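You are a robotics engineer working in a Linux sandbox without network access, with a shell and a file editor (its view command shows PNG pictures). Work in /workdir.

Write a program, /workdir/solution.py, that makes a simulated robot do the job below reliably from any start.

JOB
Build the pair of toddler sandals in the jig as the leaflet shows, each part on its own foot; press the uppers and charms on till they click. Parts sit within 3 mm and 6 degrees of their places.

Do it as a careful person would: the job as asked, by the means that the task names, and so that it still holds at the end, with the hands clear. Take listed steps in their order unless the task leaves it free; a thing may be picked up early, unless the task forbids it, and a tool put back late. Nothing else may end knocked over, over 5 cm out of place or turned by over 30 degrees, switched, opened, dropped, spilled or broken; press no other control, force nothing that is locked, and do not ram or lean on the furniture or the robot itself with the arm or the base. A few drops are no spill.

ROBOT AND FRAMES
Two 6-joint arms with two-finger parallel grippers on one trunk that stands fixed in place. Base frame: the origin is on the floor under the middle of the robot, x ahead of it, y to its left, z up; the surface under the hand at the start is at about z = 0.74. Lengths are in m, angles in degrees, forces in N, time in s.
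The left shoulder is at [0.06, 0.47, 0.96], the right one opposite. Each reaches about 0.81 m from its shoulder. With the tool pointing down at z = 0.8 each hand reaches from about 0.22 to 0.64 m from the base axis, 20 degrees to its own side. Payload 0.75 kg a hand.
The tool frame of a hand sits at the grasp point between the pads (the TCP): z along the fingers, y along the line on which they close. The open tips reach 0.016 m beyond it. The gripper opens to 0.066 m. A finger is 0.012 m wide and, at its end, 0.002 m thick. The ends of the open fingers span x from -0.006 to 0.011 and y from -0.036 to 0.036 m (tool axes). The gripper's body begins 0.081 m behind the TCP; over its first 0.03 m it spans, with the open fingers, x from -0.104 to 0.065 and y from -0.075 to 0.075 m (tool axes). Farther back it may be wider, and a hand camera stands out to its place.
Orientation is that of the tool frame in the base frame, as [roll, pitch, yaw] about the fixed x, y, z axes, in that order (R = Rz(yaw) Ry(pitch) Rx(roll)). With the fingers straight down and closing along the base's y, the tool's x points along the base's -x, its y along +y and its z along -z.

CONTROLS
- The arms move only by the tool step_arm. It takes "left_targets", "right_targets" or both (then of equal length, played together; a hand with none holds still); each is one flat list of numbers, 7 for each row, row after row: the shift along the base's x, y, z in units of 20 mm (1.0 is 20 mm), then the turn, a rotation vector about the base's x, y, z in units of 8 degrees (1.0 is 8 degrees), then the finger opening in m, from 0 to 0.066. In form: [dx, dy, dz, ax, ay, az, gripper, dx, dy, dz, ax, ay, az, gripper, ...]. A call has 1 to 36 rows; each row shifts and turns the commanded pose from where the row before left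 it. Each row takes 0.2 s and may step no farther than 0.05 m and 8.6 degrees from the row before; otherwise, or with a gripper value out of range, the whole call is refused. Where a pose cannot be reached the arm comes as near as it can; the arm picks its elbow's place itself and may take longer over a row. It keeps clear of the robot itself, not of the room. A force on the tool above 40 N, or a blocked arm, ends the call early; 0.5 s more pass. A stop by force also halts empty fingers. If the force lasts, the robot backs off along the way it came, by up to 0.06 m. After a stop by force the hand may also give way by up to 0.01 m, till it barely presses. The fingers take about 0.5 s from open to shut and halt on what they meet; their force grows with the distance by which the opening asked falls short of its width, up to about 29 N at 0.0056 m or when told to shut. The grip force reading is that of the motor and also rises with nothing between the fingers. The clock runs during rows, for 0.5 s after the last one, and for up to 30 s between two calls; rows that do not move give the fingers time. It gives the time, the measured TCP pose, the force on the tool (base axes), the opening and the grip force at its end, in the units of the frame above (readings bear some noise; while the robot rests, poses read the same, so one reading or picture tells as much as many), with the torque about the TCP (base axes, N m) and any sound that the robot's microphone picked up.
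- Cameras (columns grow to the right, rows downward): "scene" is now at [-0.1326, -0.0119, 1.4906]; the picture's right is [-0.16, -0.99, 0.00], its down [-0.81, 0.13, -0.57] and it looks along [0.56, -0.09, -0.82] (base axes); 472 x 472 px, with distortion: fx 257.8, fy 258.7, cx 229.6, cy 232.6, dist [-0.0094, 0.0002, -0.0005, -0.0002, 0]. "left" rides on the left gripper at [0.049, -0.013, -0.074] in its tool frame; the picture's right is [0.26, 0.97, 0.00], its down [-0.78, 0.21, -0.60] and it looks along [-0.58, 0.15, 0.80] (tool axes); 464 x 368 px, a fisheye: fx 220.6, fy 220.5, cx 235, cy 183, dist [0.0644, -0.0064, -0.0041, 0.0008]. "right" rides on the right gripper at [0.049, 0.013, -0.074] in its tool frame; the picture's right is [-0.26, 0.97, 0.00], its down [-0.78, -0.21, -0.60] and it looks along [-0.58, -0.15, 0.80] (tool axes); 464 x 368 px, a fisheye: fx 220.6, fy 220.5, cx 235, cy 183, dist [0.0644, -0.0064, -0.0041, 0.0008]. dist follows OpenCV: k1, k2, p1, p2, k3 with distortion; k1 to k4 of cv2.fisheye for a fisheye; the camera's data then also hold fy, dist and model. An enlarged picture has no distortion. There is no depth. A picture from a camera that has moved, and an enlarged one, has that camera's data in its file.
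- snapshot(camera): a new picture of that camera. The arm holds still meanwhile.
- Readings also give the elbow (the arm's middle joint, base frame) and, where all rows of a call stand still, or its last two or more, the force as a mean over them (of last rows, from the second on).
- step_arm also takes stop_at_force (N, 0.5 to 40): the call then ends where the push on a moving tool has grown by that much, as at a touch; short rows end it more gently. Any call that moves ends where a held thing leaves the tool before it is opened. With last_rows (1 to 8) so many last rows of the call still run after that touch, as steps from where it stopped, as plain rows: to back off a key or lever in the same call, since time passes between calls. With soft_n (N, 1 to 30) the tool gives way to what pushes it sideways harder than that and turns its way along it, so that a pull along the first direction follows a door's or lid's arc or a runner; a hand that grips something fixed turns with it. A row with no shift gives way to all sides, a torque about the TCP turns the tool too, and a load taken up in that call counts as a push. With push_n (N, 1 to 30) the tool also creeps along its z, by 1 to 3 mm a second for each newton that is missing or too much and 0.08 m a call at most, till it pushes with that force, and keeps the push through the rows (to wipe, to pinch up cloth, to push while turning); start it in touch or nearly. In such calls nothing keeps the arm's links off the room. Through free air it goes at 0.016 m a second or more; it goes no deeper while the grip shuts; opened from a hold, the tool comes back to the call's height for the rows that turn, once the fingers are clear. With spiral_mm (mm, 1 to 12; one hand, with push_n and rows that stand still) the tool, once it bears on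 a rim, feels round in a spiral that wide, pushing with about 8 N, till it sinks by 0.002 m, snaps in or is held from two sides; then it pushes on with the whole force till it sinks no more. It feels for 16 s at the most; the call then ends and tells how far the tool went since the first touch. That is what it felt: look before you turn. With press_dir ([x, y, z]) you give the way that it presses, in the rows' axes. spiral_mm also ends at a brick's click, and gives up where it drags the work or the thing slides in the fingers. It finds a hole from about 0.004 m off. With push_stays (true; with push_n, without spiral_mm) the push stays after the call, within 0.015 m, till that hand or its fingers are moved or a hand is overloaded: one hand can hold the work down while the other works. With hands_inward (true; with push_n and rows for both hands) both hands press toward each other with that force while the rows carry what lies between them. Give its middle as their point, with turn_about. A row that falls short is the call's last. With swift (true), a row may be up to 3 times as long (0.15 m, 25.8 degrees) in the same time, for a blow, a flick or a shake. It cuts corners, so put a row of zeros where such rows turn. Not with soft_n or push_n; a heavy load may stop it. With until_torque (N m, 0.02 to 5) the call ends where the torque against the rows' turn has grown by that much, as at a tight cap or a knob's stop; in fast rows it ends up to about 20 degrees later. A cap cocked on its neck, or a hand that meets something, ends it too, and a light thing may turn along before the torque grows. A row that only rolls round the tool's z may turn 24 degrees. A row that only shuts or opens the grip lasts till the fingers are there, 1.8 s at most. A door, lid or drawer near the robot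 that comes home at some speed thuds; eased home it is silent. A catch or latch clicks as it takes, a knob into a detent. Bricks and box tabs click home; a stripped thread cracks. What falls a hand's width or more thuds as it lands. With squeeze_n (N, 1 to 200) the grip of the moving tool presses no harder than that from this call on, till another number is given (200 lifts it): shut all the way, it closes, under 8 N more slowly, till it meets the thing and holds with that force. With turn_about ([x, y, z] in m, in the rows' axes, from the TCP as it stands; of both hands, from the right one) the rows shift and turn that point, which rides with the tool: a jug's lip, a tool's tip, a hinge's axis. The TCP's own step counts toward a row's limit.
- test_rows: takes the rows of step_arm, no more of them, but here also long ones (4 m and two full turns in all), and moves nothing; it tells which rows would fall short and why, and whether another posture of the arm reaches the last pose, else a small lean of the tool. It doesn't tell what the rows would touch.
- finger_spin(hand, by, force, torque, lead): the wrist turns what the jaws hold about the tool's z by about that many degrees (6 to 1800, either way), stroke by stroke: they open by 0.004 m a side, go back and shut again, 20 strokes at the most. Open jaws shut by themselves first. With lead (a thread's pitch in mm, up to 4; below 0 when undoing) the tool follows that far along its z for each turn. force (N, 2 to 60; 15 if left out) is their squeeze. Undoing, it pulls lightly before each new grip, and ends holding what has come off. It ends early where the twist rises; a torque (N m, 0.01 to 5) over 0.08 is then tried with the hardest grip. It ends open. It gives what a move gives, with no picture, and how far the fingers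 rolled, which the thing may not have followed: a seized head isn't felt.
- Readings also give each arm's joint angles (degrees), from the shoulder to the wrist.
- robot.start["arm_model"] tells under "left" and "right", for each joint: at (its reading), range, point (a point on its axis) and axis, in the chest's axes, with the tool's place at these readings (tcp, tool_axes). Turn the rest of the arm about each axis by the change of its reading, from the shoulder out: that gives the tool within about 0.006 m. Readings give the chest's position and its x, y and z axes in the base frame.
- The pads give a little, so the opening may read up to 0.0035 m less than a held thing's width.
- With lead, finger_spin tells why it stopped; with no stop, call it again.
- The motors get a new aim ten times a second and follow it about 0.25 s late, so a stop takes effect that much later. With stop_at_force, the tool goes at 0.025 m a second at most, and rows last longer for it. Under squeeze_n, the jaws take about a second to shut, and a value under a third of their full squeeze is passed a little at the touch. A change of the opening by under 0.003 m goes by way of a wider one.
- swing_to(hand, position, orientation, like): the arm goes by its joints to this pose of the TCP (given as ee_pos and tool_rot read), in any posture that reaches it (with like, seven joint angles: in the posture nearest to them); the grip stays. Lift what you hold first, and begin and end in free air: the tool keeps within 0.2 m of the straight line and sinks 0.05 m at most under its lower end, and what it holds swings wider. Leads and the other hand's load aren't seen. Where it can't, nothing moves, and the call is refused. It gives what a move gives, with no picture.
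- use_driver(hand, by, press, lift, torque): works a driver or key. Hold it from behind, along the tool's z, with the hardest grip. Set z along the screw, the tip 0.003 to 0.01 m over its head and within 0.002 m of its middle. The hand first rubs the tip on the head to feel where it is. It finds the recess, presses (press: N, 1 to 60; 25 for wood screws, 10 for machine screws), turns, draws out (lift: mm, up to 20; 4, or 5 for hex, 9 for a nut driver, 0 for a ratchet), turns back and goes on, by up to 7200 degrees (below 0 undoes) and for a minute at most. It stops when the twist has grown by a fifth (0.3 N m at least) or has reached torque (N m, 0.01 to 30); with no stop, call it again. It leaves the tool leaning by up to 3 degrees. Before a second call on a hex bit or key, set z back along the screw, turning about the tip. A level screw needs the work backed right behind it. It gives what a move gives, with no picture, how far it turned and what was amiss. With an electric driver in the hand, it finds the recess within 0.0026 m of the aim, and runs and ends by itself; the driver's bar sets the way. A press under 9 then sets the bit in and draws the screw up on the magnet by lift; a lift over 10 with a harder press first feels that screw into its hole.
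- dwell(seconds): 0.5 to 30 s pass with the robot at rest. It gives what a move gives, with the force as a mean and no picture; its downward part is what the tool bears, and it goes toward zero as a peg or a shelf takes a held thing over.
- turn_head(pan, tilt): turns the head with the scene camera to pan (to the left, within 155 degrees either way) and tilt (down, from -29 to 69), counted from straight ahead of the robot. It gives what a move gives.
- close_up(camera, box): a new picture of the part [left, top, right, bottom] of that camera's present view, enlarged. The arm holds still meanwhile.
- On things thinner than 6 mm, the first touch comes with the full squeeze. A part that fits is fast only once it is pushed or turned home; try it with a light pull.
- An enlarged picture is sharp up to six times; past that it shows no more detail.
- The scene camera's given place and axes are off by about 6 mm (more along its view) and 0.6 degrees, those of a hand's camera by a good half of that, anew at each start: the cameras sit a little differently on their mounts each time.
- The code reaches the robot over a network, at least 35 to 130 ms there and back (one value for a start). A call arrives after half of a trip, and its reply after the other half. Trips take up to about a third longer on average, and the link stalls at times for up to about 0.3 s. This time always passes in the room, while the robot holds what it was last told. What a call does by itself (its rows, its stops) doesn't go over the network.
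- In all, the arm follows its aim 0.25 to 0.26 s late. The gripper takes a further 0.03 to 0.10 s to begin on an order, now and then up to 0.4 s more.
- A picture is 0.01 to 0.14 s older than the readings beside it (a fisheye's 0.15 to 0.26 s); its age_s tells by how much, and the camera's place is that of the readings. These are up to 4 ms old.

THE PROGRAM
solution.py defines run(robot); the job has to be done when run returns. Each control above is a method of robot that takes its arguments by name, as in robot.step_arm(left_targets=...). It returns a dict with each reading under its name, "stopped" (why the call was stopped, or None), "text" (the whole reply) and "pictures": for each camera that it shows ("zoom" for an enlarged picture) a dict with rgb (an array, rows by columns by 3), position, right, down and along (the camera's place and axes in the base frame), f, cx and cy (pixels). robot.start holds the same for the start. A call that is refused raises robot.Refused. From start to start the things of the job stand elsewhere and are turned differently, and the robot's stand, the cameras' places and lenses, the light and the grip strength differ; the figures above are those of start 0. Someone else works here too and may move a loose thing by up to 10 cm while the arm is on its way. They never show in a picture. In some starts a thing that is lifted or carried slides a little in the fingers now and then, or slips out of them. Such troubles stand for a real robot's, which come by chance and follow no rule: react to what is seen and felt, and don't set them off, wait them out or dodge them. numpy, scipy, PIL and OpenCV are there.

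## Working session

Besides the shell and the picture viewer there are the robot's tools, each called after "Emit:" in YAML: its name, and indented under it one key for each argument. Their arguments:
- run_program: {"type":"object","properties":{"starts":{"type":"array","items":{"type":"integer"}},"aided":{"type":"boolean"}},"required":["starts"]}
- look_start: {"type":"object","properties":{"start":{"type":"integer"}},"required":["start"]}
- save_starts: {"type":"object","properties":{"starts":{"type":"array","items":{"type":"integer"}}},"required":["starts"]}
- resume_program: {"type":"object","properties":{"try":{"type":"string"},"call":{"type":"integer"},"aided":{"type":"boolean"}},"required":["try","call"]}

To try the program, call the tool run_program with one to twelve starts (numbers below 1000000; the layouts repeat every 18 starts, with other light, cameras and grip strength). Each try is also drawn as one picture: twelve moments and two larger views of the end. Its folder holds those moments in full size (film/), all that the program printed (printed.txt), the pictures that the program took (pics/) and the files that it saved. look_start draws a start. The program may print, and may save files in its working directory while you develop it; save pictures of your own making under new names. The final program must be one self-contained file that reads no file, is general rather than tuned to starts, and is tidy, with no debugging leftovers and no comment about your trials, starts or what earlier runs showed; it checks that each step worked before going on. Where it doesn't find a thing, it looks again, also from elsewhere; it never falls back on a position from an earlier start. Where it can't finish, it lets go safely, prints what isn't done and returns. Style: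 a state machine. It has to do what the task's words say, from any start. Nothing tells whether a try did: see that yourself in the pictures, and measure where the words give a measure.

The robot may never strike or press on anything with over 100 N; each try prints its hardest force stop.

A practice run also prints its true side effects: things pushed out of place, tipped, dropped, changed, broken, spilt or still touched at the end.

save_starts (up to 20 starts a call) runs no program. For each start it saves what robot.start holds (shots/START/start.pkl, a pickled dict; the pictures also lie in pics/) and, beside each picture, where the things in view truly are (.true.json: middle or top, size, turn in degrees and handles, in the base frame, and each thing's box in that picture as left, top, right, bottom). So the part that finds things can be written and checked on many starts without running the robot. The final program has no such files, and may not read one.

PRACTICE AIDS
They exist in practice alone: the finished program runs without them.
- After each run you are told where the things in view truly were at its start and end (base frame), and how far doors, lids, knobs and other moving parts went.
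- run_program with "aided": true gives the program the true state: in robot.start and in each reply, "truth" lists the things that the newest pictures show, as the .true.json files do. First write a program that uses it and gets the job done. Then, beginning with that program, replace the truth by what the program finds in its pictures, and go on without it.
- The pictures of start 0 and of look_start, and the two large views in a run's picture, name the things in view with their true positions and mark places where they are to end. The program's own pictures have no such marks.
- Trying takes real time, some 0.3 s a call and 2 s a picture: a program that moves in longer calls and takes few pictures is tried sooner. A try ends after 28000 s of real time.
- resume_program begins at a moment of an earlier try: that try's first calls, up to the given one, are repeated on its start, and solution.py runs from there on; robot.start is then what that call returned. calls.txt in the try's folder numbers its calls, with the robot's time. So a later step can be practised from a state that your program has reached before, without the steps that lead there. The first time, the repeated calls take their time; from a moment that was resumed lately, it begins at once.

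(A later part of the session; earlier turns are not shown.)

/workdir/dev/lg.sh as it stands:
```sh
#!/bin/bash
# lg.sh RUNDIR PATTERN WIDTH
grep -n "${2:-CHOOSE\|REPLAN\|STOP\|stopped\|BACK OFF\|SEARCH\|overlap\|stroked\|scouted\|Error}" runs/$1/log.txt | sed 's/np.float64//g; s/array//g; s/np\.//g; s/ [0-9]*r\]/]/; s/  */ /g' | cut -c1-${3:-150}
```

Emit:
run_program:
  starts: [19,20,22,27]
  aided: true

```text
start 19: the program ran to its end; ended at 1135 s after 659 calls; force stops 0; side effects: none; picture: runs/032_start19/film.png
truly, at the start (base frame, m): left outsole middle [0.54, 0.175, 0.755], turned -90.0 degrees; left midsole middle [0.582, -0.308, 0.744], turned -109.0 degrees; left footbed middle [0.705, 0.406, 0.744], turned -160.0 degrees; heel cushion middle [0.432, 0.253, 0.744], turned 126.0 degrees; ball cushion middle [0.418, 0.143, 0.744], turned 52.0 degrees; right outsole middle [0.569, -0.432, 0.755], turned 95.0 degrees; right midsole middle [0.612, 0.269, 0.744], turned -88.0 degrees; right footbed middle [0.525, -0.181, 0.744], turned -96.0 degrees; heel cushion middle [0.332, -0.329, 0.744], turned -171.0 degrees; ball cushion middle [0.356, -0.154, 0.744], turned -59.0 degrees; left toe cap middle [0.389, -0.269, 0.757], turned -93.0 degrees; clover charm middle [0.359, -0.425, 0.744], turned 4.0 degrees; left instep strap middle [0.3, 0.097, 0.762], turned -126.0 degrees; star charm middle [0.45, 0.448, 0.744], turned -146.0 degrees; left heel cup middle [0.35, -0.063, 0.76], turned -38.0 degrees; right toe cap middle [0.392, 0.341, 0.757], turned 50.0 degrees
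truly, at the end (base frame, m): left outsole middle [0.54, 0.175, 0.755], turned -90.0 degrees; left midsole middle [0.582, -0.308, 0.744], turned -109.0 degrees; left footbed middle [0.705, 0.406, 0.744], turned -160.0 degrees; heel cushion middle [0.432, 0.253, 0.744], turned 126.0 degrees; ball cushion middle [0.418, 0.143, 0.744], turned 52.0 degrees; right outsole middle [0.576, -0.448, 0.755], turned 2.0 degrees; right midsole middle [0.612, 0.269, 0.744], turned -88.0 degrees; right footbed middle [0.525, -0.181, 0.744], turned -96.0 degrees; heel cushion middle [0.331, -0.33, 0.744], turned -171.0 degrees; ball cushion middle [0.356, -0.154, 0.744], turned -59.0 degrees; left toe cap middle [0.411, -0.252, 0.757], turned 48.0 degrees; clover charm middle [0.359, -0.425, 0.744], turned 4.0 degrees; left instep strap middle [0.358, 0.469, 0.762], turned 126.0 degrees; star charm middle [0.463, 0.293, 0.744], turned 64.0 degrees; left heel cup middle [0.555, 0.467, 0.76], turned 30.0 degrees; right toe cap middle [0.342, 0.346, 0.757], turned -31.0 degrees
not done: right heel cup, left outsole, right outsole, left midsole, right midsole, left ball cushion, right ball cushion, left heel cushion, right heel cushion, left footbed, right footbed, right toe cap, left toe cap, left heel cup, right strap, left strap, left clover, left star, right flower, ri

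start 20: the program ran to its end; ended at 1186 s after 725 calls; force stops 0; side effects: none; picture: runs/032_start20/film.png
truly, at the start (base frame, m): left outsole middle [0.523, 0.029, 0.755], turned -90.0 degrees; left midsole middle [0.543, -0.455, 0.744], turned -88.0 degrees; left footbed middle [0.577, 0.327, 0.744], turned -163.0 degrees; heel cushion middle [0.353, -0.079, 0.744], turned 97.0 degrees; ball cushion middle [0.318, -0.131, 0.744], turned 154.0 degrees; right outsole middle [0.618, -0.603, 0.755], turned -170.0 degrees; right midsole middle [0.56, 0.134, 0.744], turned -105.0 degrees; right footbed middle [0.536, -0.353, 0.744], turned -87.0 degrees; heel cushion middle [0.385, -0.491, 0.744], turned 172.0 degrees; ball cushion middle [0.342, -0.235, 0.744], turned 20.0 degrees; left toe cap middle [0.315, -0.376, 0.757], turned -164.0 degrees; clover charm middle [0.296, -0.461, 0.744], turned -50.0 degrees; left instep strap middle [0.298, 0.061, 0.762], turned -94.0 degrees; star charm middle [0.421, 0.224, 0.744], turned 5.0 degrees; left heel cup middle [0.404, -0.371, 0.76], turned 20.0 degrees; right toe cap middle [0.383, 0.136, 0.757], turned -78.0 degrees
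truly, at the end (base frame, m): left outsole middle [0.523, 0.029, 0.755], turned -90.0 degrees; left midsole middle [0.543, -0.455, 0.744], turned -88.0 degrees; left footbed middle [0.577, 0.327, 0.744], turned -163.0 degrees; heel cushion middle [0.353, -0.079, 0.744], turned 97.0 degrees; ball cushion middle [0.318, -0.131, 0.744], turned 154.0 degrees; right outsole middle [0.618, -0.603, 0.755], turned -170.0 degrees; right midsole middle [0.56, 0.134, 0.744], turned -105.0 degrees; right footbed middle [0.536, -0.353, 0.744], turned -87.0 degrees; heel cushion middle [0.385, -0.491, 0.744], turned 172.0 degrees; ball cushion middle [0.342, -0.235, 0.744], turned 20.0 degrees; left toe cap middle [0.352, -0.349, 0.757], turned 56.0 degrees; clover charm middle [0.296, -0.461, 0.744], turned -50.0 degrees; left instep strap middle [0.356, 0.295, 0.762], turned 33.0 degrees; star charm middle [0.432, 0.201, 0.744], turned -55.0 degrees; left heel cup middle [0.352, 0.031, 0.76], turned 127.0 degrees; right toe cap middle [0.368, 0.153, 0.757], turned -87.0 degrees
not done: right heel cup, left outsole, right outsole, left midsole, right midsole, left ball cushion, right ball cushion, left heel cushion, right heel cushion, left footbed, right footbed, right toe cap, left toe cap, left heel cup, right strap, left strap, left clover, left star, right flower, ri

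start 22: the program ran to its end; ended at 1061 s after 650 calls; force stops 0; side effects: none; picture: runs/032_start22/film.png
truly, at the start (base frame, m): left outsole middle [0.476, 0.065, 0.755], turned 90.0 degrees; left midsole middle [0.558, -0.392, 0.744], turned -82.0 degrees; left footbed middle [0.515, 0.27, 0.744], turned -90.0 degrees; heel cushion middle [0.244, -0.157, 0.744], turned 87.0 degrees; ball cushion middle [0.322, -0.27, 0.744], turned -40.0 degrees; right outsole middle [0.465, -0.482, 0.755], turned -90.0 degrees; right midsole middle [0.498, 0.179, 0.744], turned -84.0 degrees; right footbed middle [0.468, -0.296, 0.744], turned -91.0 degrees; heel cushion middle [0.274, -0.487, 0.744], turned -112.0 degrees; ball cushion middle [0.298, -0.381, 0.744], turned -162.0 degrees; left toe cap middle [0.464, -0.61, 0.757], turned -44.0 degrees; clover charm middle [0.249, -0.289, 0.744], turned -113.0 degrees; left instep strap middle [0.296, 0.264, 0.762], turned 40.0 degrees; star charm middle [0.269, -0.015, 0.744], turned 35.0 degrees; left heel cup middle [0.388, -0.38, 0.76], turned -171.0 degrees; right toe cap middle [0.596, 0.354, 0.757], turned -102.0 degrees
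truly, at the end (base frame, m): left outsole middle [0.476, 0.065, 0.755], turned 90.0 degrees; left midsole middle [0.558, -0.392, 0.744], turned -82.0 degrees; left footbed middle [0.515, 0.27, 0.744], turned -90.0 degrees; heel cushion middle [0.244, -0.157, 0.744], turned 87.0 degrees; ball cushion middle [0.322, -0.27, 0.744], turned -40.0 degrees; right outsole middle [0.465, -0.482, 0.755], turned -90.0 degrees; right midsole middle [0.498, 0.179, 0.744], turned -84.0 degrees; right footbed middle [0.613, -0.535, 0.744], turned -58.0 degrees; heel cushion middle [0.274, -0.487, 0.744], turned -112.0 degrees; ball cushion middle [0.293, -0.388, 0.744], turned -161.0 degrees; left toe cap middle [0.402, 0.369, 0.757], turned 143.0 degrees; clover charm middle [0.249, -0.289, 0.744], turned -113.0 degrees; left instep strap middle [0.308, 0.22, 0.762], turned 5.0 degrees; star charm middle [0.269, -0.015, 0.744], turned 35.0 degrees; left heel cup middle [0.458, -0.325, 0.76], turned 61.0 degrees; right toe cap middle [0.55, 0.362, 0.757], turned -86.0 degrees
not done: left heel cup, left outsole, right outsole, left midsole, right midsole, left ball cushion, right ball cushion, left heel cushion, right heel cushion, left footbed, right footbed, left toe cap, right toe cap, right heel cup, left strap, right strap, left clover, left star, right flower, ri

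start 27: the program ran to its end; ended at 1209 s after 779 calls; force stops 0; side effects: none; picture: runs/032_start27/film.png
truly, at the start (base frame, m): left outsole middle [0.53, 0.225, 0.755], turned -88.0 degrees; left midsole middle [0.582, -0.263, 0.744], turned -78.0 degrees; left footbed middle [0.527, 0.453, 0.744], turned -29.0 degrees; heel cushion middle [0.369, -0.005, 0.744], turned 81.0 degrees; ball cushion middle [0.294, -0.233, 0.744], turned 6.0 degrees; right outsole middle [0.613, -0.417, 0.755], turned 14.0 degrees; right midsole middle [0.56, 0.312, 0.744], turned -90.0 degrees; right footbed middle [0.53, -0.145, 0.744], turned -92.0 degrees; heel cushion middle [0.337, -0.306, 0.744], turned -37.0 degrees; ball cushion middle [0.294, -0.185, 0.744], turned 78.0 degrees; left toe cap middle [0.416, -0.451, 0.757], turned 32.0 degrees; clover charm middle [0.415, -0.128, 0.744], turned 40.0 degrees; left instep strap middle [0.345, 0.237, 0.762], turned -3.0 degrees; star charm middle [0.431, 0.345, 0.744], turned 84.0 degrees; left heel cup middle [0.346, -0.083, 0.76], turned -2.0 degrees; right toe cap middle [0.319, 0.417, 0.757], turned 172.0 degrees
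truly, at the end (base frame, m): left outsole middle [0.53, 0.225, 0.755], turned -88.0 degrees; left midsole middle [0.582, -0.263, 0.744], turned -78.0 degrees; left footbed middle [0.527, 0.453, 0.744], turned -29.0 degrees; heel cushion middle [0.369, -0.005, 0.744], turned 81.0 degrees; ball cushion middle [0.294, -0.233, 0.744], turned 6.0 degrees; right outsole middle [0.613, -0.417, 0.755], turned 14.0 degrees; right midsole middle [0.56, 0.312, 0.744], turned -90.0 degrees; right footbed middle [0.53, -0.145, 0.744], turned -92.0 degrees; heel cushion middle [0.337, -0.306, 0.744], turned -37.0 degrees; ball cushion middle [0.294, -0.185, 0.744], turned 78.0 degrees; left toe cap middle [0.459, -0.373, 0.757], turned 29.0 degrees; clover charm middle [0.415, -0.128, 0.744], turned 40.0 degrees; left instep strap middle [0.346, 0.189, 0.762], turned -27.0 degrees; star charm middle [0.431, 0.345, 0.744], turned 84.0 degrees; left heel cup middle [0.349, 0.535, 0.76], turned -36.0 degrees; right toe cap middle [0.36, 0.455, 0.757], turned 61.0 degrees
not done: left heel cup, left outsole, right outsole, left midsole, right midsole, left ball cushion, right ball cushion, left heel cushion, right heel cushion, left footbed, right footbed, left toe cap, right toe cap, right heel cup, left strap, right strap, left clover, left star, right flower, ri
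```

```bash
cd /workdir; for r in 19 20 22 27; do echo == $r; dev/lg.sh 032_start$r "TEST\|DROPPED\|RESULT\|CHOOSE\|STOP\|stopped\|REPLAN\|CLEAR\|travel\|Error" 135 | sed 's/^[0-9]*://; s/righting., //; s/[][(),]//g' | tr -d "'" | head -60; done
```

```text
== 19
53 60s TEST left toe cap  0.07 -0.64 -0.76 False
88 112s DROPPED left toe cap 0.353 -0.262 0.749 139
107 127s CHOOSE left toe cap right 139 43  0.4  -0.25 0.0615 leans -48 48 fall 0
130 170s CHOOSE left toe cap right 30 1.7 0.42 -0.26 61 right 30 2.0 0.29 -0.16 61 left 36 2.0 0.
130 170s RESULT left toe cap approach 2 true-est -4.83 2.42 -0.5  yaw -0.1 tilt 0
130 170s TEST right toe cap -0.02 -0.68 -0.73 True
172 249s DROPPED right toe cap 0.549 0.467 0.749 137
183 263s CHOOSE right toe cap left 138 42 0.35 0.34 0.0614 leans 48 -48 fall 0
206 309s CHOOSE right toe cap left 22 1.8 0.34 0.34 61 left 22 1.7 0.36 0.13 61 right 30 2.1 0.36
206 309s RESULT right toe cap approach 2 true-est -0.27 2.99 -0.5  yaw -0.4 tilt 0
206 309s TEST left strap  0.03 -1. 0.01 True
239 375s DROPPED left strap 0.356 0.469 0.752 90
250 388s CHOOSE left strap left 90 12 0.36 0.47 0.0574 leans -36 42 fall 1
267 422s CHOOSE left strap left 30 0.7 0.36 0.47 58 left 30 0.4 0.52 0.05 58
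267 422s RESULT left strap approach 2 true-est -0.07 1.48 -1.  yaw 0.1 tilt 0
267 422s TEST left heel cup -0. -0.38 -0.93 False
306 510s DROPPED left heel cup 0.546 0.469 0.764 96
318 523s CHOOSE left heel cup left 97 7 0.55 0.46 0.0504 leans 47 -42 fall 0
342 560s CHOOSE left heel cup left 97 7 0.55 0.47 0.0504 leans -47 42 fall 0
358 595s CHOOSE left heel cup left 22 0.4 0.55 0.47 49 left 22 0.4 0.46 0.05 49
358 595s RESULT left heel cup approach 3 true-est  0.73 0.6 -0.29 yaw 0.1 tilt 0
358 595s TEST right strap  0.55 0.04 -0.83 False
NEW KEYS {stopped in row 20 right hand: the held thing left the tool; the commanded pose is now the measured one heard: t
 386 STOP stopped in row 20 right hand: the held thing left the tool; the commanded pose is now the measured one
stopped: stopped in row 20 right hand: the held thing left the tool; the commanded pose is now the measured one
419 707s DROPPED right strap None
429 722s CLEAR right outsole right 0 0  0.58 -0.45 0.048 leans 0 0 fall 0
449 758s CHOOSE right strap right 150 89  0.46 -0.37 0.0599 leans 36 -48 fall 0
468 788s CLEAR right outsole right 0 0  0.58 -0.45 0.048 leans 0 0 fall 0
490 824s CHOOSE right strap right 150 97  0.46 -0.43 0.0597 leans 36 -42 fall 0
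506 856s CHOOSE right strap right 88 4  0.46 -0.45 0.0614 leans -42 42 fall 3
524 896s CHOOSE right strap right 22 0.7 0.46 -0.45 58 right 22 0.4 0.52 -0.07 58
524 896s RESULT right strap approach 8 
524 896s TEST left star -0. 0. -1. False
563 966s DROPPED left star 0.463 0.293 0.744 180
569 971s CHOOSE left star left 30 0.4 0.46 0.29 21 left 30 0.4 0.52 0.05 21
569 971s RESULT left star approach 1 true-est 1.16 1.29 0.  yaw 35.8 tilt 180
569 971s TEST right heel cup  0.09 0.99 -0.06 True
NEW KEYS {stopped in row 10 left hand: the held thing left the tool; the commanded pose is now the measured one}
 608 STOP stopped in row 10 left hand: the held thing left the tool; the commanded pose is now the measured one
stopped: stopped in row 10 left hand: the held thing left the tool; the commanded pose is now the measured one
632 1084s DROPPED right heel cup None
643 1096s CHOOSE right heel cup left 94 4 0.46 0.47 0.0504 leans -48 42 fall 0
658 1128s CHOOSE right heel cup left 22 0.4 0.46 0.47 49 left 22 0.4 0.29 0.08 49 right 22 0.4 0.
658 1128s RESULT right heel cup approach 2 
== 20
54 62s TEST left toe cap  0.07 -0.64 -0.76 False
92 122s DROPPED left toe cap False
108 137s CLEAR left heel cup right 0 0  0.46 -0.54 0.0491 leans 0 0 fall 0
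130 177s CHOOSE left toe cap right 142 41  0.37 -0.35 0.0615 leans -53 48 fall 0
146 210s CHOOSE left toe cap right 30 1.7 0.37 -0.35 61 right 30 0.5 0.57 -0.1 61
146 210s RESULT left toe cap approach 4 true-est -10.54 1.4 -0.48 yaw -0.4 tilt 0
146 210s TEST right toe cap -0.02 -0.68 -0.73 True
191 297s DROPPED right toe cap 0.351 0.15 0.749 137
209 314s CHOOSE right toe cap left 137 41 0.37 0.15 0.0614 leans 47 -48 fall 0
224 347s CHOOSE right toe cap left 22 1.7 0.36 0.15 61 left 22 1.7 0.31 -0.01 61 right 12 2.5 0.3
224 347s RESULT right toe cap approach 2 true-est -4.36 -0.16 -0.5  yaw -0.0 tilt 0
224 347s TEST left strap  0.03 -1. 0.01 True
255 413s DROPPED left strap 0.351 0.318 0.752 90
266 426s CHOOSE left strap left 89 11 0.36 0.3  0.0574 leans -36 42 fall 1
281 458s CHOOSE left strap left 22 0.7 0.36 0.29 58 left 22 0.7 0.31 -0.05 58 right 12 0.8 0.31 
281 458s RESULT left strap approach 2 true-est -2.7 0.05 -1.  yaw -1.1 tilt 0
281 458s TEST left heel cup -0. -0.38 -0.93 False
325 524s DROPPED left heel cup 0.347 -0.423 0.752 153
350 551s CHOOSE left heel cup right 153 69  0.46 -0.52 0.0496 leans 42 -42 fall 0
385 607s CHOOSE left heel cup right 153 69  0.46 -0.52 0.0496 leans -42 42 fall 0
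414 652s CHOOSE left heel cup right 153 69  0.46 -0.52 0.0496 leans -42 42 fall 0
451 709s CHOOSE left heel cup right 153 69  0.46 -0.56 0.0496 leans 42 -42 fall 0
476 743s CHOOSE left heel cup right 152 68  0.46 -0.56 0.0496 leans 42 -42 fall 0
508 792s CHOOSE left heel cup right 153 84  0.46 -0.56 0.0496 leans 15 -54 fall 0
510 799s CHOOSE left heel cup right 22 0.4 0.46 -0.53 49 right 22 0.4 0.47 -0.1 49
510 799s RESULT left heel cup approach 7 true-est -15.25 9.2 -8.29 yaw -169.3 tilt 153
510 799s TEST right strap -0.53 -0.13 -0.84 False
525 830s DROPPED right strap None
544 851s CHOOSE right strap right 90 12  0.46 -0.54 0.0574 leans -36 42 fall 1
560 883s CHOOSE right strap right 91 7  0.46 -0.54 0.0614 leans -42 42 fall 3
577 919s CHOOSE right strap right 22 0.7 0.46 -0.54 58 right 22 0.4 0.52 -0.22 58
577 919s RESULT right strap approach 3 
577 919s TEST left star -0. 0. -1. False
618 990s DROPPED left star 0.432 0.201 0.744 180
630 996s CHOOSE left star left 22 0.4 0.44 0.2 21 left 22 0.4 0.36 -0.02 21 right 22 0.4 0.36 -0
630 996s RESULT left star approach 1 true-est -3.19 -1.19 0.  yaw -35.9 tilt 180
630 996s TEST right heel cup -0.26 -0.96 -0.06 True
684 1104s DROPPED right heel cup None
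701 1123s CHOOSE right heel cup left 92 2 0.35 0.03 0.0494 leans -47 42 fall 0
703 1130s CHOOSE right heel cup left 92 15 0.35 0.03 0.0495 leans 29 -48 fall 0
705 1136s CHOOSE right heel cup left 92 2 0.35 0.03 0.0494 leans -45 42 fall 0
716 1166s REPLAN left 91 1 0.35 0.03 0.0506 leans -48 36 fall 0
724 1180s CHOOSE right heel cup right 22 0.4 0.35 0.03 49 right 22 0.4 0.47 -0.22 49
724 1180s RESULT right heel cup approach 5 
== 22
57 61s TEST right toe cap -0.02 -0.68 -0.73 False
91 124s DROPPED right toe cap 0.362 0.111 0.749 137
107 140s CHOOSE right toe cap left 137 42 0.32 0.09 0.0614 leans -48 48 fall 0
123 173s CHOOSE right toe cap left 30 1.7 0.32 0.09 61 left 30 1.8 0.27 0.07 61 right 30 2.2 0.27
123 173s RESULT right toe cap approach 2 true-est  1.35 0.97 -0.49 yaw 0.5 tilt 0
123 173s TEST left toe cap  0.07 -0.64 -0.76 True
144 227s DROPPED left toe cap 0.335 0.129 0.749 139
163 249s CHOOSE left toe cap left 141 40 0.41 0.38 0.0615 leans -54 48 fall 0
180 286s CHOOSE left toe cap left 29 5.2 0.41 0.38 61 left 29 5.2 0.28 -0.11 61 right 30 1.7 0.28
180 286s RESULT left toe cap approach 2 true-est  0.51 0.79 -0.49 yaw -0.4 tilt 0
180 286s TEST right strap  0.03 -1. 0.01 True
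214 354s DROPPED right strap None
228 368s CHOOSE right strap right 90 12  0.36 -0.54 0.0574 leans -36 42 fall 1
245 403s CHOOSE right strap right 22 0.7 0.36 -0.54 58 right 22 0.4 0.46 -0.17 58
245 403s RESULT right strap approach 2 
245 403s TEST right heel cup -0. -0.38 -0.93 False
296 516s DROPPED right heel cup None
310 529s CLEAR right toe cap left 0 0 0.54 0.36 0.0614 leans 0 0 fall 0
333 568s CHOOSE right heel cup left 93 9 0.32 0.11 0.0504 leans 42 -42 fall 0
349 600s CHOOSE right heel cup right -30 3.8 0.31 0.11 49 right -30 3.7 0.41 -0.17 49
349 600s RESULT right heel cup approach 4 
349 600s TEST left strap  0.52 -0.08 -0.85 False
418 707s DROPPED left strap 0.293 0.243 0.752 90
433 722s CHOOSE left strap left 88 16 0.31 0.22 0.0574 leans -36 36 fall 0
451 758s CHOOSE left strap left 22 0.7 0.31 0.22 58 left 22 0.7 0.25 0.03 58 right 30 0.7 0.25 0
451 758s RESULT left strap approach 2 true-est  0.81 1.79 -1.  yaw 0.6 tilt 0
451 758s TEST right flower -0. 0. -1. False
451 758s DROPPED right flower None
457 766s CHOOSE right flower left 0 2.8 0.37 0.39 21 left 0 2.1 0.36 0.03 21 right 22 0.4 0.36 0
457 766s RESULT right flower approach 1 
457 766s TEST left heel cup -0.13 0.99 -0.04 True
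507 846s DROPPED left heel cup 0.311 -0.355 0.764 96
525 861s CHOOSE left heel cup right 97 7  0.56 -0.54 0.0504 leans -46 42 fall 0
555 900s CHOOSE left heel cup right 97 13  0.36 -0.41 0.0504 leans 41 -42 fall 0
582 936s CHOOSE left heel cup right 97 7  0.36 -0.41 0.0504 leans 47 -42 fall 0
609 975s CLEAR right footbed right 0 0  0.61 -0.54 0.0481 leans 0 0 fall 0
631 1019s CHOOSE left heel cup right 97 7  0.46 -0.33 0.0504 leans -46 42 fall 0
649 1054s CHOOSE left heel cup right 22 0.4 0.45 -0.33 49 right 22 0.4 0.41 -0.06 49
649 1054s RESULT left heel cup approach 7 true-est  3.77 3.91 -0.29 yaw 0.9 tilt 0
== 27
51 59s TEST right toe cap -0.02 -0.68 -0.73 False
84 108s DROPPED right toe cap 0.348 0.376 0.749 137
102 122s CHOOSE right toe cap left 137 42 0.37 0.46 0.0614 leans -47 48 fall 0
119 156s CHOOSE right toe cap left 36 5.3 0.37 0.45 61 left 36 5.9 0.57 -0.01 61
119 156s RESULT right toe cap approach 2 true-est -5.03 -3.28 -0.49 yaw -0.6 tilt 0
119 156s TEST left toe cap  0.07 -0.64 -0.76 True
170 243s DROPPED left toe cap 0.425 -0.242 0.749 139
184 258s CHOOSE left toe cap right 139 43  0.46 -0.36 0.0615 leans 36 -60 fall 8
206 301s CHOOSE left toe cap right 22 1.7 0.47 -0.38 61 right 22 1.7 0.31 0.07 61 left 22 1.9 0.3
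206 301s RESULT left toe cap approach 2 true-est -6.57 -0.83 -0.5  yaw 0.4 tilt 0
206 301s TEST right strap  0.03 -1. 0.01 True
238 364s DROPPED right strap None
252 378s CHOOSE right strap right 88 7  0.36 -0.45 0.0534 leans -42 42 fall 0
269 415s CHOOSE right strap right 22 0.7 0.36 -0.45 58 right 22 2.2 0.52 -0.01 58
269 415s RESULT right strap approach 2 true-est -5.45 -2.16 -1.  yaw 0.3 tilt 0
269 415s TEST right heel cup -0. -0.38 -0.93 False
310 482s DROPPED right heel cup False
378 577s CHOOSE right heel cup left 155 77 0.36 0.34 0.0496 leans -42 36 fall 0
410 628s CHOOSE right heel cup left 153 75 0.37 0.38 0.0496 leans 42 -36 fall 0
430 658s CHOOSE right heel cup left 153 75 0.37 0.38 0.0496 leans 42 -36 fall 0
450 687s CHOOSE right heel cup left 153 75 0.37 0.38 0.0496 leans 42 -36 fall 0
470 717s CHOOSE right heel cup left 153 75 0.37 0.38 0.0496 leans 42 -36 fall 0
475 735s CHOOSE right heel cup left 30 1.7 0.35 0.37 49 left 30 0.6 0.47 -0.01 49
475 735s RESULT right heel cup approach 7 
475 735s TEST left strap  0.52 -0.08 -0.85 False
491 766s DROPPED left strap 0.351 0.249 0.752 90
513 787s CHOOSE left strap left 89 17 0.35 0.19 0.0574 leans -36 36 fall 0
530 822s CHOOSE left strap left 22 0.7 0.35 0.19 58 left 22 0.4 0.52 0.1 58
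530 822s RESULT left strap approach 2 true-est -4.88 -3.01 -1.  yaw -0.4 tilt 0
530 822s TEST right flower -0. 0. -1. False
565 884s REPLAN left 89 50 0.36 0.36 0.019 leans 4 42 fall 0
570 896s REPLAN left 89 50 0.36 0.26 0.019 leans 4 42 fall 0
600 947s DROPPED right flower 0.353 0.103 0.75 90
622 964s CHOOSE right flower left 91 25 0.36 0.26 0.0212 leans 29 -36 fall 0
625 970s CHOOSE right flower left 90 24 0.36 0.11 0.0212 leans 30 -36 fall 0
644 1002s CHOOSE right flower left 26 4 0.35 0.25 0.022 leans -30 0 fall 0
647 1010s CHOOSE right flower None
670 1042s CHOOSE right flower left 42 0.7 0.32 0.15 20 left 42 0.8 0.57 -0.01 20
670 1042s RESULT right flower approach 5 
670 1042s TEST left heel cup -0.13 0.99 -0.04 True
721 1124s DROPPED left heel cup 0.379 0.252 0.764 96
745 1148s CHOOSE left heel cup left 97 13 0.35 0.35 0.0504 leans 41 -42 fall 0
758 1179s REPLAN left 97 13 0.36 0.55 0.0488 leans 41 -42 fall 0
760 1186s REPLAN left 97 3 0.36 0.54 0.0488 leans 80 0 fall 0
779 1206s CHOOSE left heel cup left 12 0.6 0.36 0.54 49 left 12 1.4 0.47 0.1 49
779 1206s RESULT left heel cup approach 5 true-est -4.39 -4.39 -0.29 yaw -0.1 tilt 0
```

```bash
cd /workdir && f(){ awk -v a=$2 -v b=$3 '/^\[[0-9]+ /{split($1,x,"["); c=x[2]+0} c>=a && c<=b' runs/032_start$1/log.txt | grep -v "refresh\|settle" | sed 's/np.float64//g; s/array//g; s/np\.//g; s/ [0-9]*r\]/]/; s/  */ /g' | cut -c1-170; }; f 19 318 342; echo; f 22 525 631 | head -70; echo; f 20 350 385
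```

```text
[318 523s] scouted [0.55 0.47 0.76] ((0.72), (0.52), True_, 97, ([0.55, 0.47, 0.77])) true-est [-1.56 -0.07 -2.71] yaw 12.4 tilt 96
[318 523s] CHOOSE left heel cup ['righting', 'left', 97, 7, ([0.55, 0.46]), 0.0504, 'leans', 47, -42, 'fall', 0]
[320 530s] examine left heel cup {'left heel cup': ((0.79), True_, 96)} [ 1.22 -2.43 0.11 -0.96 -0.24 -2.19]
[320 530s] look#52 left blur 2.7 d [ 0.03 0.48 -0.02 0.07 -0.04 0.1 ] Rmids:0.94/127 Lfoot:0.84/74 Rheel:0.84/86 Lstra:0.77/60 Rflow:0.35/20
 focus 0.60/86 moved [ 0.19 -0.2 0.08 0.18 0.01 -0.4 ] true-est [-0.9 0.01 -0.22] yaw 15.0 tilt 96
[322 534s] look#53 left blur 1.9 d [ 0.23 0.02 0.1 0. 0.07 -0.04] Rmids:0.94/96 Lfoot:0.82/92 Rheel:0.92/110 Lstra:0.85/55 Lstar:0.81/16 Rflow:0.27/26
 focus 0.58/109 moved [ 0.09 0.7 -0.7 -0.92 -0.29 -3.41] true-est [-0.86 -0.46 -1.41] yaw 19.5 tilt 95
[327 544s] at grasp -2.0 [-1.39 1. 1.14 -0.22 -0.27 -0.1 ] [ 0.8 0.6 -0.4]
[328 546s] gripped 0.0053 0.0504 33.6
[339 553s] SEARCH missing ['left heel cup']
[339 553s] SCOUT left heel cup [0.54 0.46 0.76] 14
[341 560s] look#54 left blur 2.6 d [ 0.14 0.41 -0.01 -0. -0.05 0.01] Ljig:0.52/89 Rmids:0.95/123 Lfoot:0.89/28 Rheel:0.88/77 Lstra:0.61/94 Lstar:0.75/12
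[342 560s] scouted [0.53 0.46 0.76] ((0.72), (0.52), True_, 97, ([0.53, 0.46, 0.77])) true-est [-1.12 -0.31 -3.34] yaw 13.0 tilt 96
[342 560s] CHOOSE left heel cup ['righting', 'left', 97, 7, ([0.55, 0.47]), 0.0504, 'leans', -47, 42, 'fall', 0]

[525 861s] scouted [ 0.31 -0.35 0.76] ((0.81), (0.62), True_, 97, ([ 0.31, -0.36, 0.77])) true-est [ 2.88 4.14 -6.55] yaw 15.2 tilt 96
[525 861s] CHOOSE left heel cup ['righting', 'right', 97, 7, ([ 0.56, -0.54]), 0.0504, 'leans', -46, 42, 'fall', 0]
[527 869s] examine left heel cup {'left heel cup': ((0.63), True_, 96)} [ 1.14 -4.81 1.27 -0.66 -1.19 0.39]
[527 869s] look#83 right blur 2.8 d [-0.04 -0.79 -0.04 0.01 -0.17 0.16] Ljig:0.67/241 Rball:0.70/27 Rfoot:0.82/28 Lclov:0.55/20
 focus 0.54/117 moved [-0.18 1.23 0.96 0.27 -0.63 0.12] true-est [ 2.15 5.78 -2.89] yaw 16.6 tilt 96
[529 874s] look#84 right blur 2.0 d [ 0.12 0.06 -0.32 -0.08 -0.04 0.04] Ljig:0.55/124 Lball:1.00/12 Rball:0.61/23 Lheel:0.46/13 Rfoot:0.72/36 Lclov:0.55/20
 focus 0.62/172 moved [ 1.95 -2.28 -1.7 -1.57 0.13 -4.12] true-est [ 3.19 3.52 -1.1 ] yaw 19.1 tilt 95
[533 882s] at grasp 0.2 [-0.31 -0.06 -0.04 0.01 -0.03 0.25] [-1.5 0.8 -0.2]
[534 883s] gripped 0.0089 0.0504 32.7
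[552 890s] SEARCH missing ['left heel cup']
[552 890s] SCOUT left heel cup [ 0.32 -0.33 0.76] 15
[554 900s] look#85 right blur 2.6 d [ 0.17 0.31 -0.05 -0.04 0.03 0.03] Ljig:0.88/145 Routs:0.99/96 Lmids:0.91/104 Lball:1.00/17 Rball:1.00/24 Rfoot:0.94/67 Rstra:0.82/11 
[555 900s] scouted [ 0.32 -0.34 0.76] ((0.7), (0.51), True_, 97, ([ 0.33, -0.34, 0.77])) true-est [ 3.46 3.77 -4.02] yaw 13.8 tilt 96
[555 900s] CHOOSE left heel cup ['righting', 'right', 97, 13, ([ 0.36, -0.41]), 0.0504, 'leans', 41, -42, 'fall', 0]
[557 905s] examine left heel cup {'left heel cup': ((0.83), True_, 97)} [ 0.28 -1.64 0.75 -0.11 -0.25 -0.59]
[557 905s] look#86 right blur 2.2 d [-0.12 0.13 -0.29 0.02 0. 0.07] Ljig:0.71/119 Routs:1.00/35 Lball:0.89/28 Rball:0.96/23 Rheel:1.00/14 Rstra:1.00/29 Lclov:0.71/21
 focus 0.62/92 moved [-0.1 1.11 -0.03 -0.04 0.08 -0.6 ] true-est [ 3.11 4.34 -3.48] yaw 15.2 tilt 96
[559 910s] look#87 right blur 1.6 d [-0.08 -0.01 -0.13 -0.02 0.05 0.04] Ljig:0.20/30 Lball:0.78/37 Rball:0.76/37 Lclov:0.73/26
 focus 0.64/116 moved [ 2.22 0.51 0.37 -0.79 -1.07 -3.73] true-est [ 2.39 4.69 -3.91] yaw 19.8 tilt 95
[564 919s] at grasp -0.5 [ 0.24 -0.25 1.05 0.09 0.07 0.47] [-0.2 -0.1 -0.2]
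[565 921s] gripped 0.0099 0.0504 31.4
[579 928s] SEARCH missing ['left heel cup']
[579 928s] SCOUT left heel cup [ 0.33 -0.33 0.76] 15
[581 936s] look#88 right blur 2.2 d [ 0.06 -0.13 -0.12 0.02 0.02 -0.05] Ljig:0.87/199 Routs:0.99/101 Lmids:0.96/67 Lball:0.87/15 Rball:1.00/25 Rfoot:0.94/18 Rstra:0.77/69
[582 936s] scouted [ 0.34 -0.34 0.76] ((0.7), (0.51), True_, 97, ([ 0.34, -0.34, 0.77])) true-est [ 2.62 4.27 -4.04] yaw 13.6 tilt 96
[582 936s] CHOOSE left heel cup ['righting', 'right', 97, 7, ([ 0.36, -0.41]), 0.0504, 'leans', 47, -42, 'fall', 0]
[584 942s] examine left heel cup {'left heel cup': ((0.81), True_, 96)} [ 0.7 -1.94 0.54 -0.64 -0.87 -1.28]
[584 942s] look#89 right blur 2.4 d [-0. 0.4 -0.39 -0.09 -0.01 0.02] Ljig:0.80/152 Routs:1.00/22 Lmids:0.81/21 Lball:0.77/30 Rball:0.89/27 Rstra:0.88/33 Lclov:0.84/19
 focus 0.64/95 moved [-0.1 1.17 0.08 0.22 -0.09 -0.14] true-est [ 2.23 4.63 -3.36] yaw 16.0 tilt 96
[586 946s] look#90 right blur 1.6 d [-0.07 0.04 0.02 0.03 0.01 -0.02] Ljig:0.57/80 Lball:0.50/16 Rball:0.62/39 Lclov:0.71/21
 focus 0.60/124 moved [ 1.92 0.79 0.27 -0.21 -0.38 -2.15] true-est [ 1.61 4.71 -3.83] yaw 18.5 tilt 95
[593 960s] at grasp 0.1 [-0.2 0.03 -0.34 0.01 -0.07 0.05] [-0.6 0.1 -1.5]
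[594 961s] gripped 0.0084 0.0504 32.5
[606 967s] SEARCH missing ['left heel cup']
[606 967s] SCOUT left heel cup [ 0.35 -0.32 0.76] 15
[608 975s] look#91 right blur 2.5 d [ 0.04 0.05 0.08 -0.01 -0.09 -0. ] Ljig:0.88/160 Routs:1.00/102 Lmids:1.00/20 Lball:0.94/18 Rball:1.00/23 Rfoot:0.97/75 Lclov:1.00/20
[609 975s] scouted [ 0.36 -0.33 0.76] ((0.72), (0.53), True_, 97, ([ 0.37, -0.33, 0.77])) true-est [ 2.39 4.51 -4.39] yaw 14.9 tilt 96
[609 975s] CLEAR right footbed ['righting', 'right', 0, 0, ([ 0.61, -0.54]), 0.0481, 'leans', 0, 0, 'fall', 0]
[611 984s] look#92 right blur 2.6 d [ 0.04 0.6 -0.4 0.04 -0.2 0.08] Ljig:0.76/358 Lheel:0.83/71 Routs:1.00/35 Lmids:1.00/19 Rball:0.75/24 Lclov:0.60/15
 focus 0.99/165 moved [ 0.59 -0.27 0. 0. -0. -0.14] true-est [ 2.49 3.54 -0.06] yaw -0.1 tilt 0
[613 987s] look#93 right blur 1.5 d [ 0.04 0.13 -0.18 -0.04 -0.14 -0.04] Ljig:0.69/193 Lheel:0.70/100 Rball:0.62/26 Lclov:0.53/15
 focus 1.00/215 moved [-0.02 -0.43 0. 0. -0. -0.05] true-est [ 2.93 3.51 -0.06] yaw -0.0 tilt 0
[616 994s] at grasp 0.7 [-0.69 0.2 -0.7 -0.11 -0.04 -0.1 ] [-1.5 -1.9 0.5]
[617 995s] gripped 0.0477 0.0481 32.9
[620 1005s] look#94 right blur 2.8 d [-0.11 -0.15 -0.32 -0.05 -0.09 -0.09] Routs:0.92/37 Lmids:1.00/157 Rstra:0.78/18
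 held 0.99/220 moved [ 0.62 0.9 0.9 -0.12 -0.5 -0.21] true-est [4.35 4.63 0.18] yaw 0.5 tilt 0
[622 1010s] set down [-0.82 0.96 2.83] [-1.5 0.4 0.7]
[626 1014s] look#95 right blur 2.0 d [ 0.14 -0.21 0.56 0.08 -0.19 -0.08] Routs:0.73/94 Lmids:0.99/154 Rstra:0.53/64
 focus 0.97/530 moved [-0.83 -0.11 0. 0. -0. 0.27] true-est [ 3.53 4.35 -0.06] yaw -0.3 tilt 0
[626 1014s] INSPECT right footbed loose [-0.83 -0.11 0. 0. -0. 0.27] 0.97 False 0
[631 1019s] SEARCH missing []
[631 1019s] CHOOSE left heel cup ['righting', 'right', 97, 7, ([ 0.46, -0.33]), 0.0504, 'leans', -46, 42, 'fall', 0]

[350 551s] scouted [ 0.37 -0.41 0.76] ((0.56), (0.51), True_, 153, ([ 0.36, -0.42, 0.75])) true-est [-9.73 1.47 0.41] yaw 4.0 tilt 153
[350 551s] CHOOSE left heel cup ['righting', 'right', 153, 69, ([ 0.46, -0.52]), 0.0496, 'leans', 42, -42, 'fall', 0]
[352 557s] examine left heel cup {'left heel cup': ((0.73), True_, 153)} [-0.3 -0.47 -0.65 0.37 -0.71 -0.17]
[352 557s] look#56 right blur 2.8 d [ 0.01 -0.17 0.14 -0.04 -0.07 0. ] Lmids:1.00/49 Rheel:1.00/26 Rfoot:1.00/14 Ltoe :0.98/97 Lclov:0.96/24
 focus 0.63/161 moved [-0.01 0.37 0.7 0.03 0.1 -0.07] true-est [-9.23 1.16 0.32] yaw 1.6 tilt 153
[354 561s] examine left heel cup {'left heel cup': ((0.65), True_, 153)} [ 0.16 -0.14 -0.22 0.4 -0.26 0.25]
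[354 561s] look#57 right blur 2.0 d [ 0.32 0.18 0.06 0.02 -0.02 0.02] Lmids:0.99/92 Rheel:1.00/33 Ltoe :0.88/165 Lclov:0.97/34
 focus 0.54/207 moved [ 0.02 0.62 1.06 -0.09 0.02 -0. ] true-est [-9.35 1.13 1.21] yaw 0.4 tilt 153
[356 567s] at grasp 0.8 [ 0.3 0.06 -0.82 -0.08 0.06 -0.1 ] [ 1.2 1.6 -0.8]
[357 568s] gripped 0.0493 0.0496 29.0
[360 576s] look#58 right blur 2.8 d [-0.01 -0.15 -0.17 -0.08 -0.15 0.02] Routs:0.95/87 Rheel:0.84/38 Rstra:0.43/46
 held 0.56/234 moved [ 0.04 0.18 -1.12 1.26 -0.05 -0.38] true-est [-11.47 0.15 -0.02] yaw 0.6 tilt 69
[362 581s] set down [-1.38 -0.05 0.64] [-0.2 -0.1 -1.2]
[366 585s] examine left heel cup {'left heel cup': ((0.4), True_, 153)} [ -6.88 0.9 29.7 -82.47 -14.14 -7.51]
[366 585s] look#59 right blur 1.9 d [ 0.22 -1.02 0.56 -0.25 -0.01 0.11] Routs:0.96/78 Rheel:0.81/37 Rstra:0.69/278
 focus 0.02/636 moved [-1.94 2.59 0.13 -2.36 -0.84 2.53] true-est [ -5.1 -23.6 -16.53] yaw 10.8 tilt 153
[366 585s] INSPECT left heel cup loose [0. 0. 0. 0. 0. 0.] 0.02 False 0
[376 591s] SEARCH missing ['left heel cup']
[376 591s] SCOUT left heel cup [ 0.49 -0.57 0.76] 14
[378 598s] look#60 right blur 2.8 d [ 0.07 -0.04 -0.17 -0.09 -0.03 -0. ] Routs:1.00/74 Lmids:0.97/113 Rheel:1.00/23 Rstra:0.49/39
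[379 598s] scouted [ 0.48 -0.58 0.76] ((0.53), (0.45), True_, 153, ([ 0.47, -0.57, 0.76])) true-est [-12.91 0.25 -3.45] yaw 0.5 tilt 153
[379 598s] SCOUT left heel cup [ 0.46 -0.52 0.76] 13
[381 602s] look#61 right blur 2.2 d [-0.21 0.11 0.43 0.01 0.02 -0.05] Routs:1.00/27 Lmids:0.99/184 Rheel:0.95/21 Ltoe :0.88/52 Rstra:0.62/107 Lclov:1.00/15
[382 602s] scouted [ 0.45 -0.56 0.76] ((0.38), (0.29), False_, 0, ([ 0.47, -0.56, 0.76])) true-est [-8.93 -8.38 -8.29] yaw -164.6 tilt 153
[382 602s] SCOUT left heel cup [ 0.32 -0.5 0.74] 12
[384 607s] look#62 right blur 2.6 d [ 0.11 0.17 -0.28 -0.02 0.01 -0.04] Ljig:0.17/12 Rheel:0.93/15 Ltoe :0.83/66 Rstra:0.63/91 Lclov:0.96/23
[385 607s] scouted [ 0.49 -0.57 0.76] ((0.64), (0.54), True_, 153, ([ 0.47, -0.56, 0.75])) true-est [-11.16 -0.89 -1.26] yaw -4.9 tilt 153
[385 607s] CHOOSE left heel cup ['righting', 'right', 153, 69, ([ 0.46, -0.52]), 0.0496, 'leans', -42, 42, 'fall', 0]
```

```bash
cd /workdir; ls; ls src dev runs | head -150; wc -l src/*.py
```

```text
dev
pics
runs
shots
solution.py
src
start0
dev:
base.py
bundle.py
data.py
ed.py
exp1.py
exp10.py
exp2.py
exp3.py
exp4.py
exp5.py
exp6.py
exp7.py
exp8.py
exp9.py
exp_a.py
exp_b.py
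exp_c.py
exp_d.py
exp_drop.py
exp_e.py
fingerfit.py
harness.py
lay
lg.sh
lib.py
lk.py
mk.py
mont.py
order.py
params_b2.json
plot.py
runbundle.py
runbundle2.py
sab1.py
src_bak1
src_bak10
src_bak2
src_bak3
src_bak4
src_bak5
src_bak6
src_bak7
src_bak8
src_bak9
st.py
survey.py
t_cush.py
t_cush2.py
t_cush3.py
t_fric.py
t_look.py
t_oval.py
t_oval2.py
t_oval3.py
t_oval4.py
t_oval5.py
t_oval6.py
t_oval7.py
t_oval8.py
t_oval9.py
t_plan.py
t_right.py
t_right2.py
t_rim.py
t_rim2.py
t_rim3.py
t_slide.py
t_state.py
t_survey.py
t_survey2.py
tidy.py
vc.py
vl.py

runs:
002_start0
003_start0
003_start1
003_start2
003_start3
003_start4
003_start5
003_start6
003_start7
003_start8
004_start0
005_start0
006_start0
007_start0
007_start1
007_start2
008_start10
008_start11
008_start12
008_start13
008_start14
008_start15
008_start16
008_start17
008_start9
009_start0
010_start0
011_start0
012_start0
012_start1
012_start2
012_start3
013_start0
013_start2
013_start3
013_start9
014_start0
014_start1
014_start3
014_start6
015_start0
015_start1
015_start3
015_start6
016_start6
017_start6
018_start3
019_start3
020_start2
020_start4
020_start5
020_start7
021_start3
022_start3
023_start3
024_start10
024_start11
024_start8
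024_start9
025_start12
025_start13
025_start14
025_start15
026_start0
026_start1
026_start16
026_start17
027_start18
027_start21
027_start24
027_start34
028_start36
028_start37
028_start39
   101 src/10_geometry.py
   109 src/20_mesh.py
   179 src/30_shapes.py
   316 src/40_vision.py
   269 src/45_find.py
    56 src/50_kinematics.py
   243 src/60_bench.py
   260 src/70_arm.py
   450 src/80_plan.py
   695 src/90_job.py
  2678 total
```

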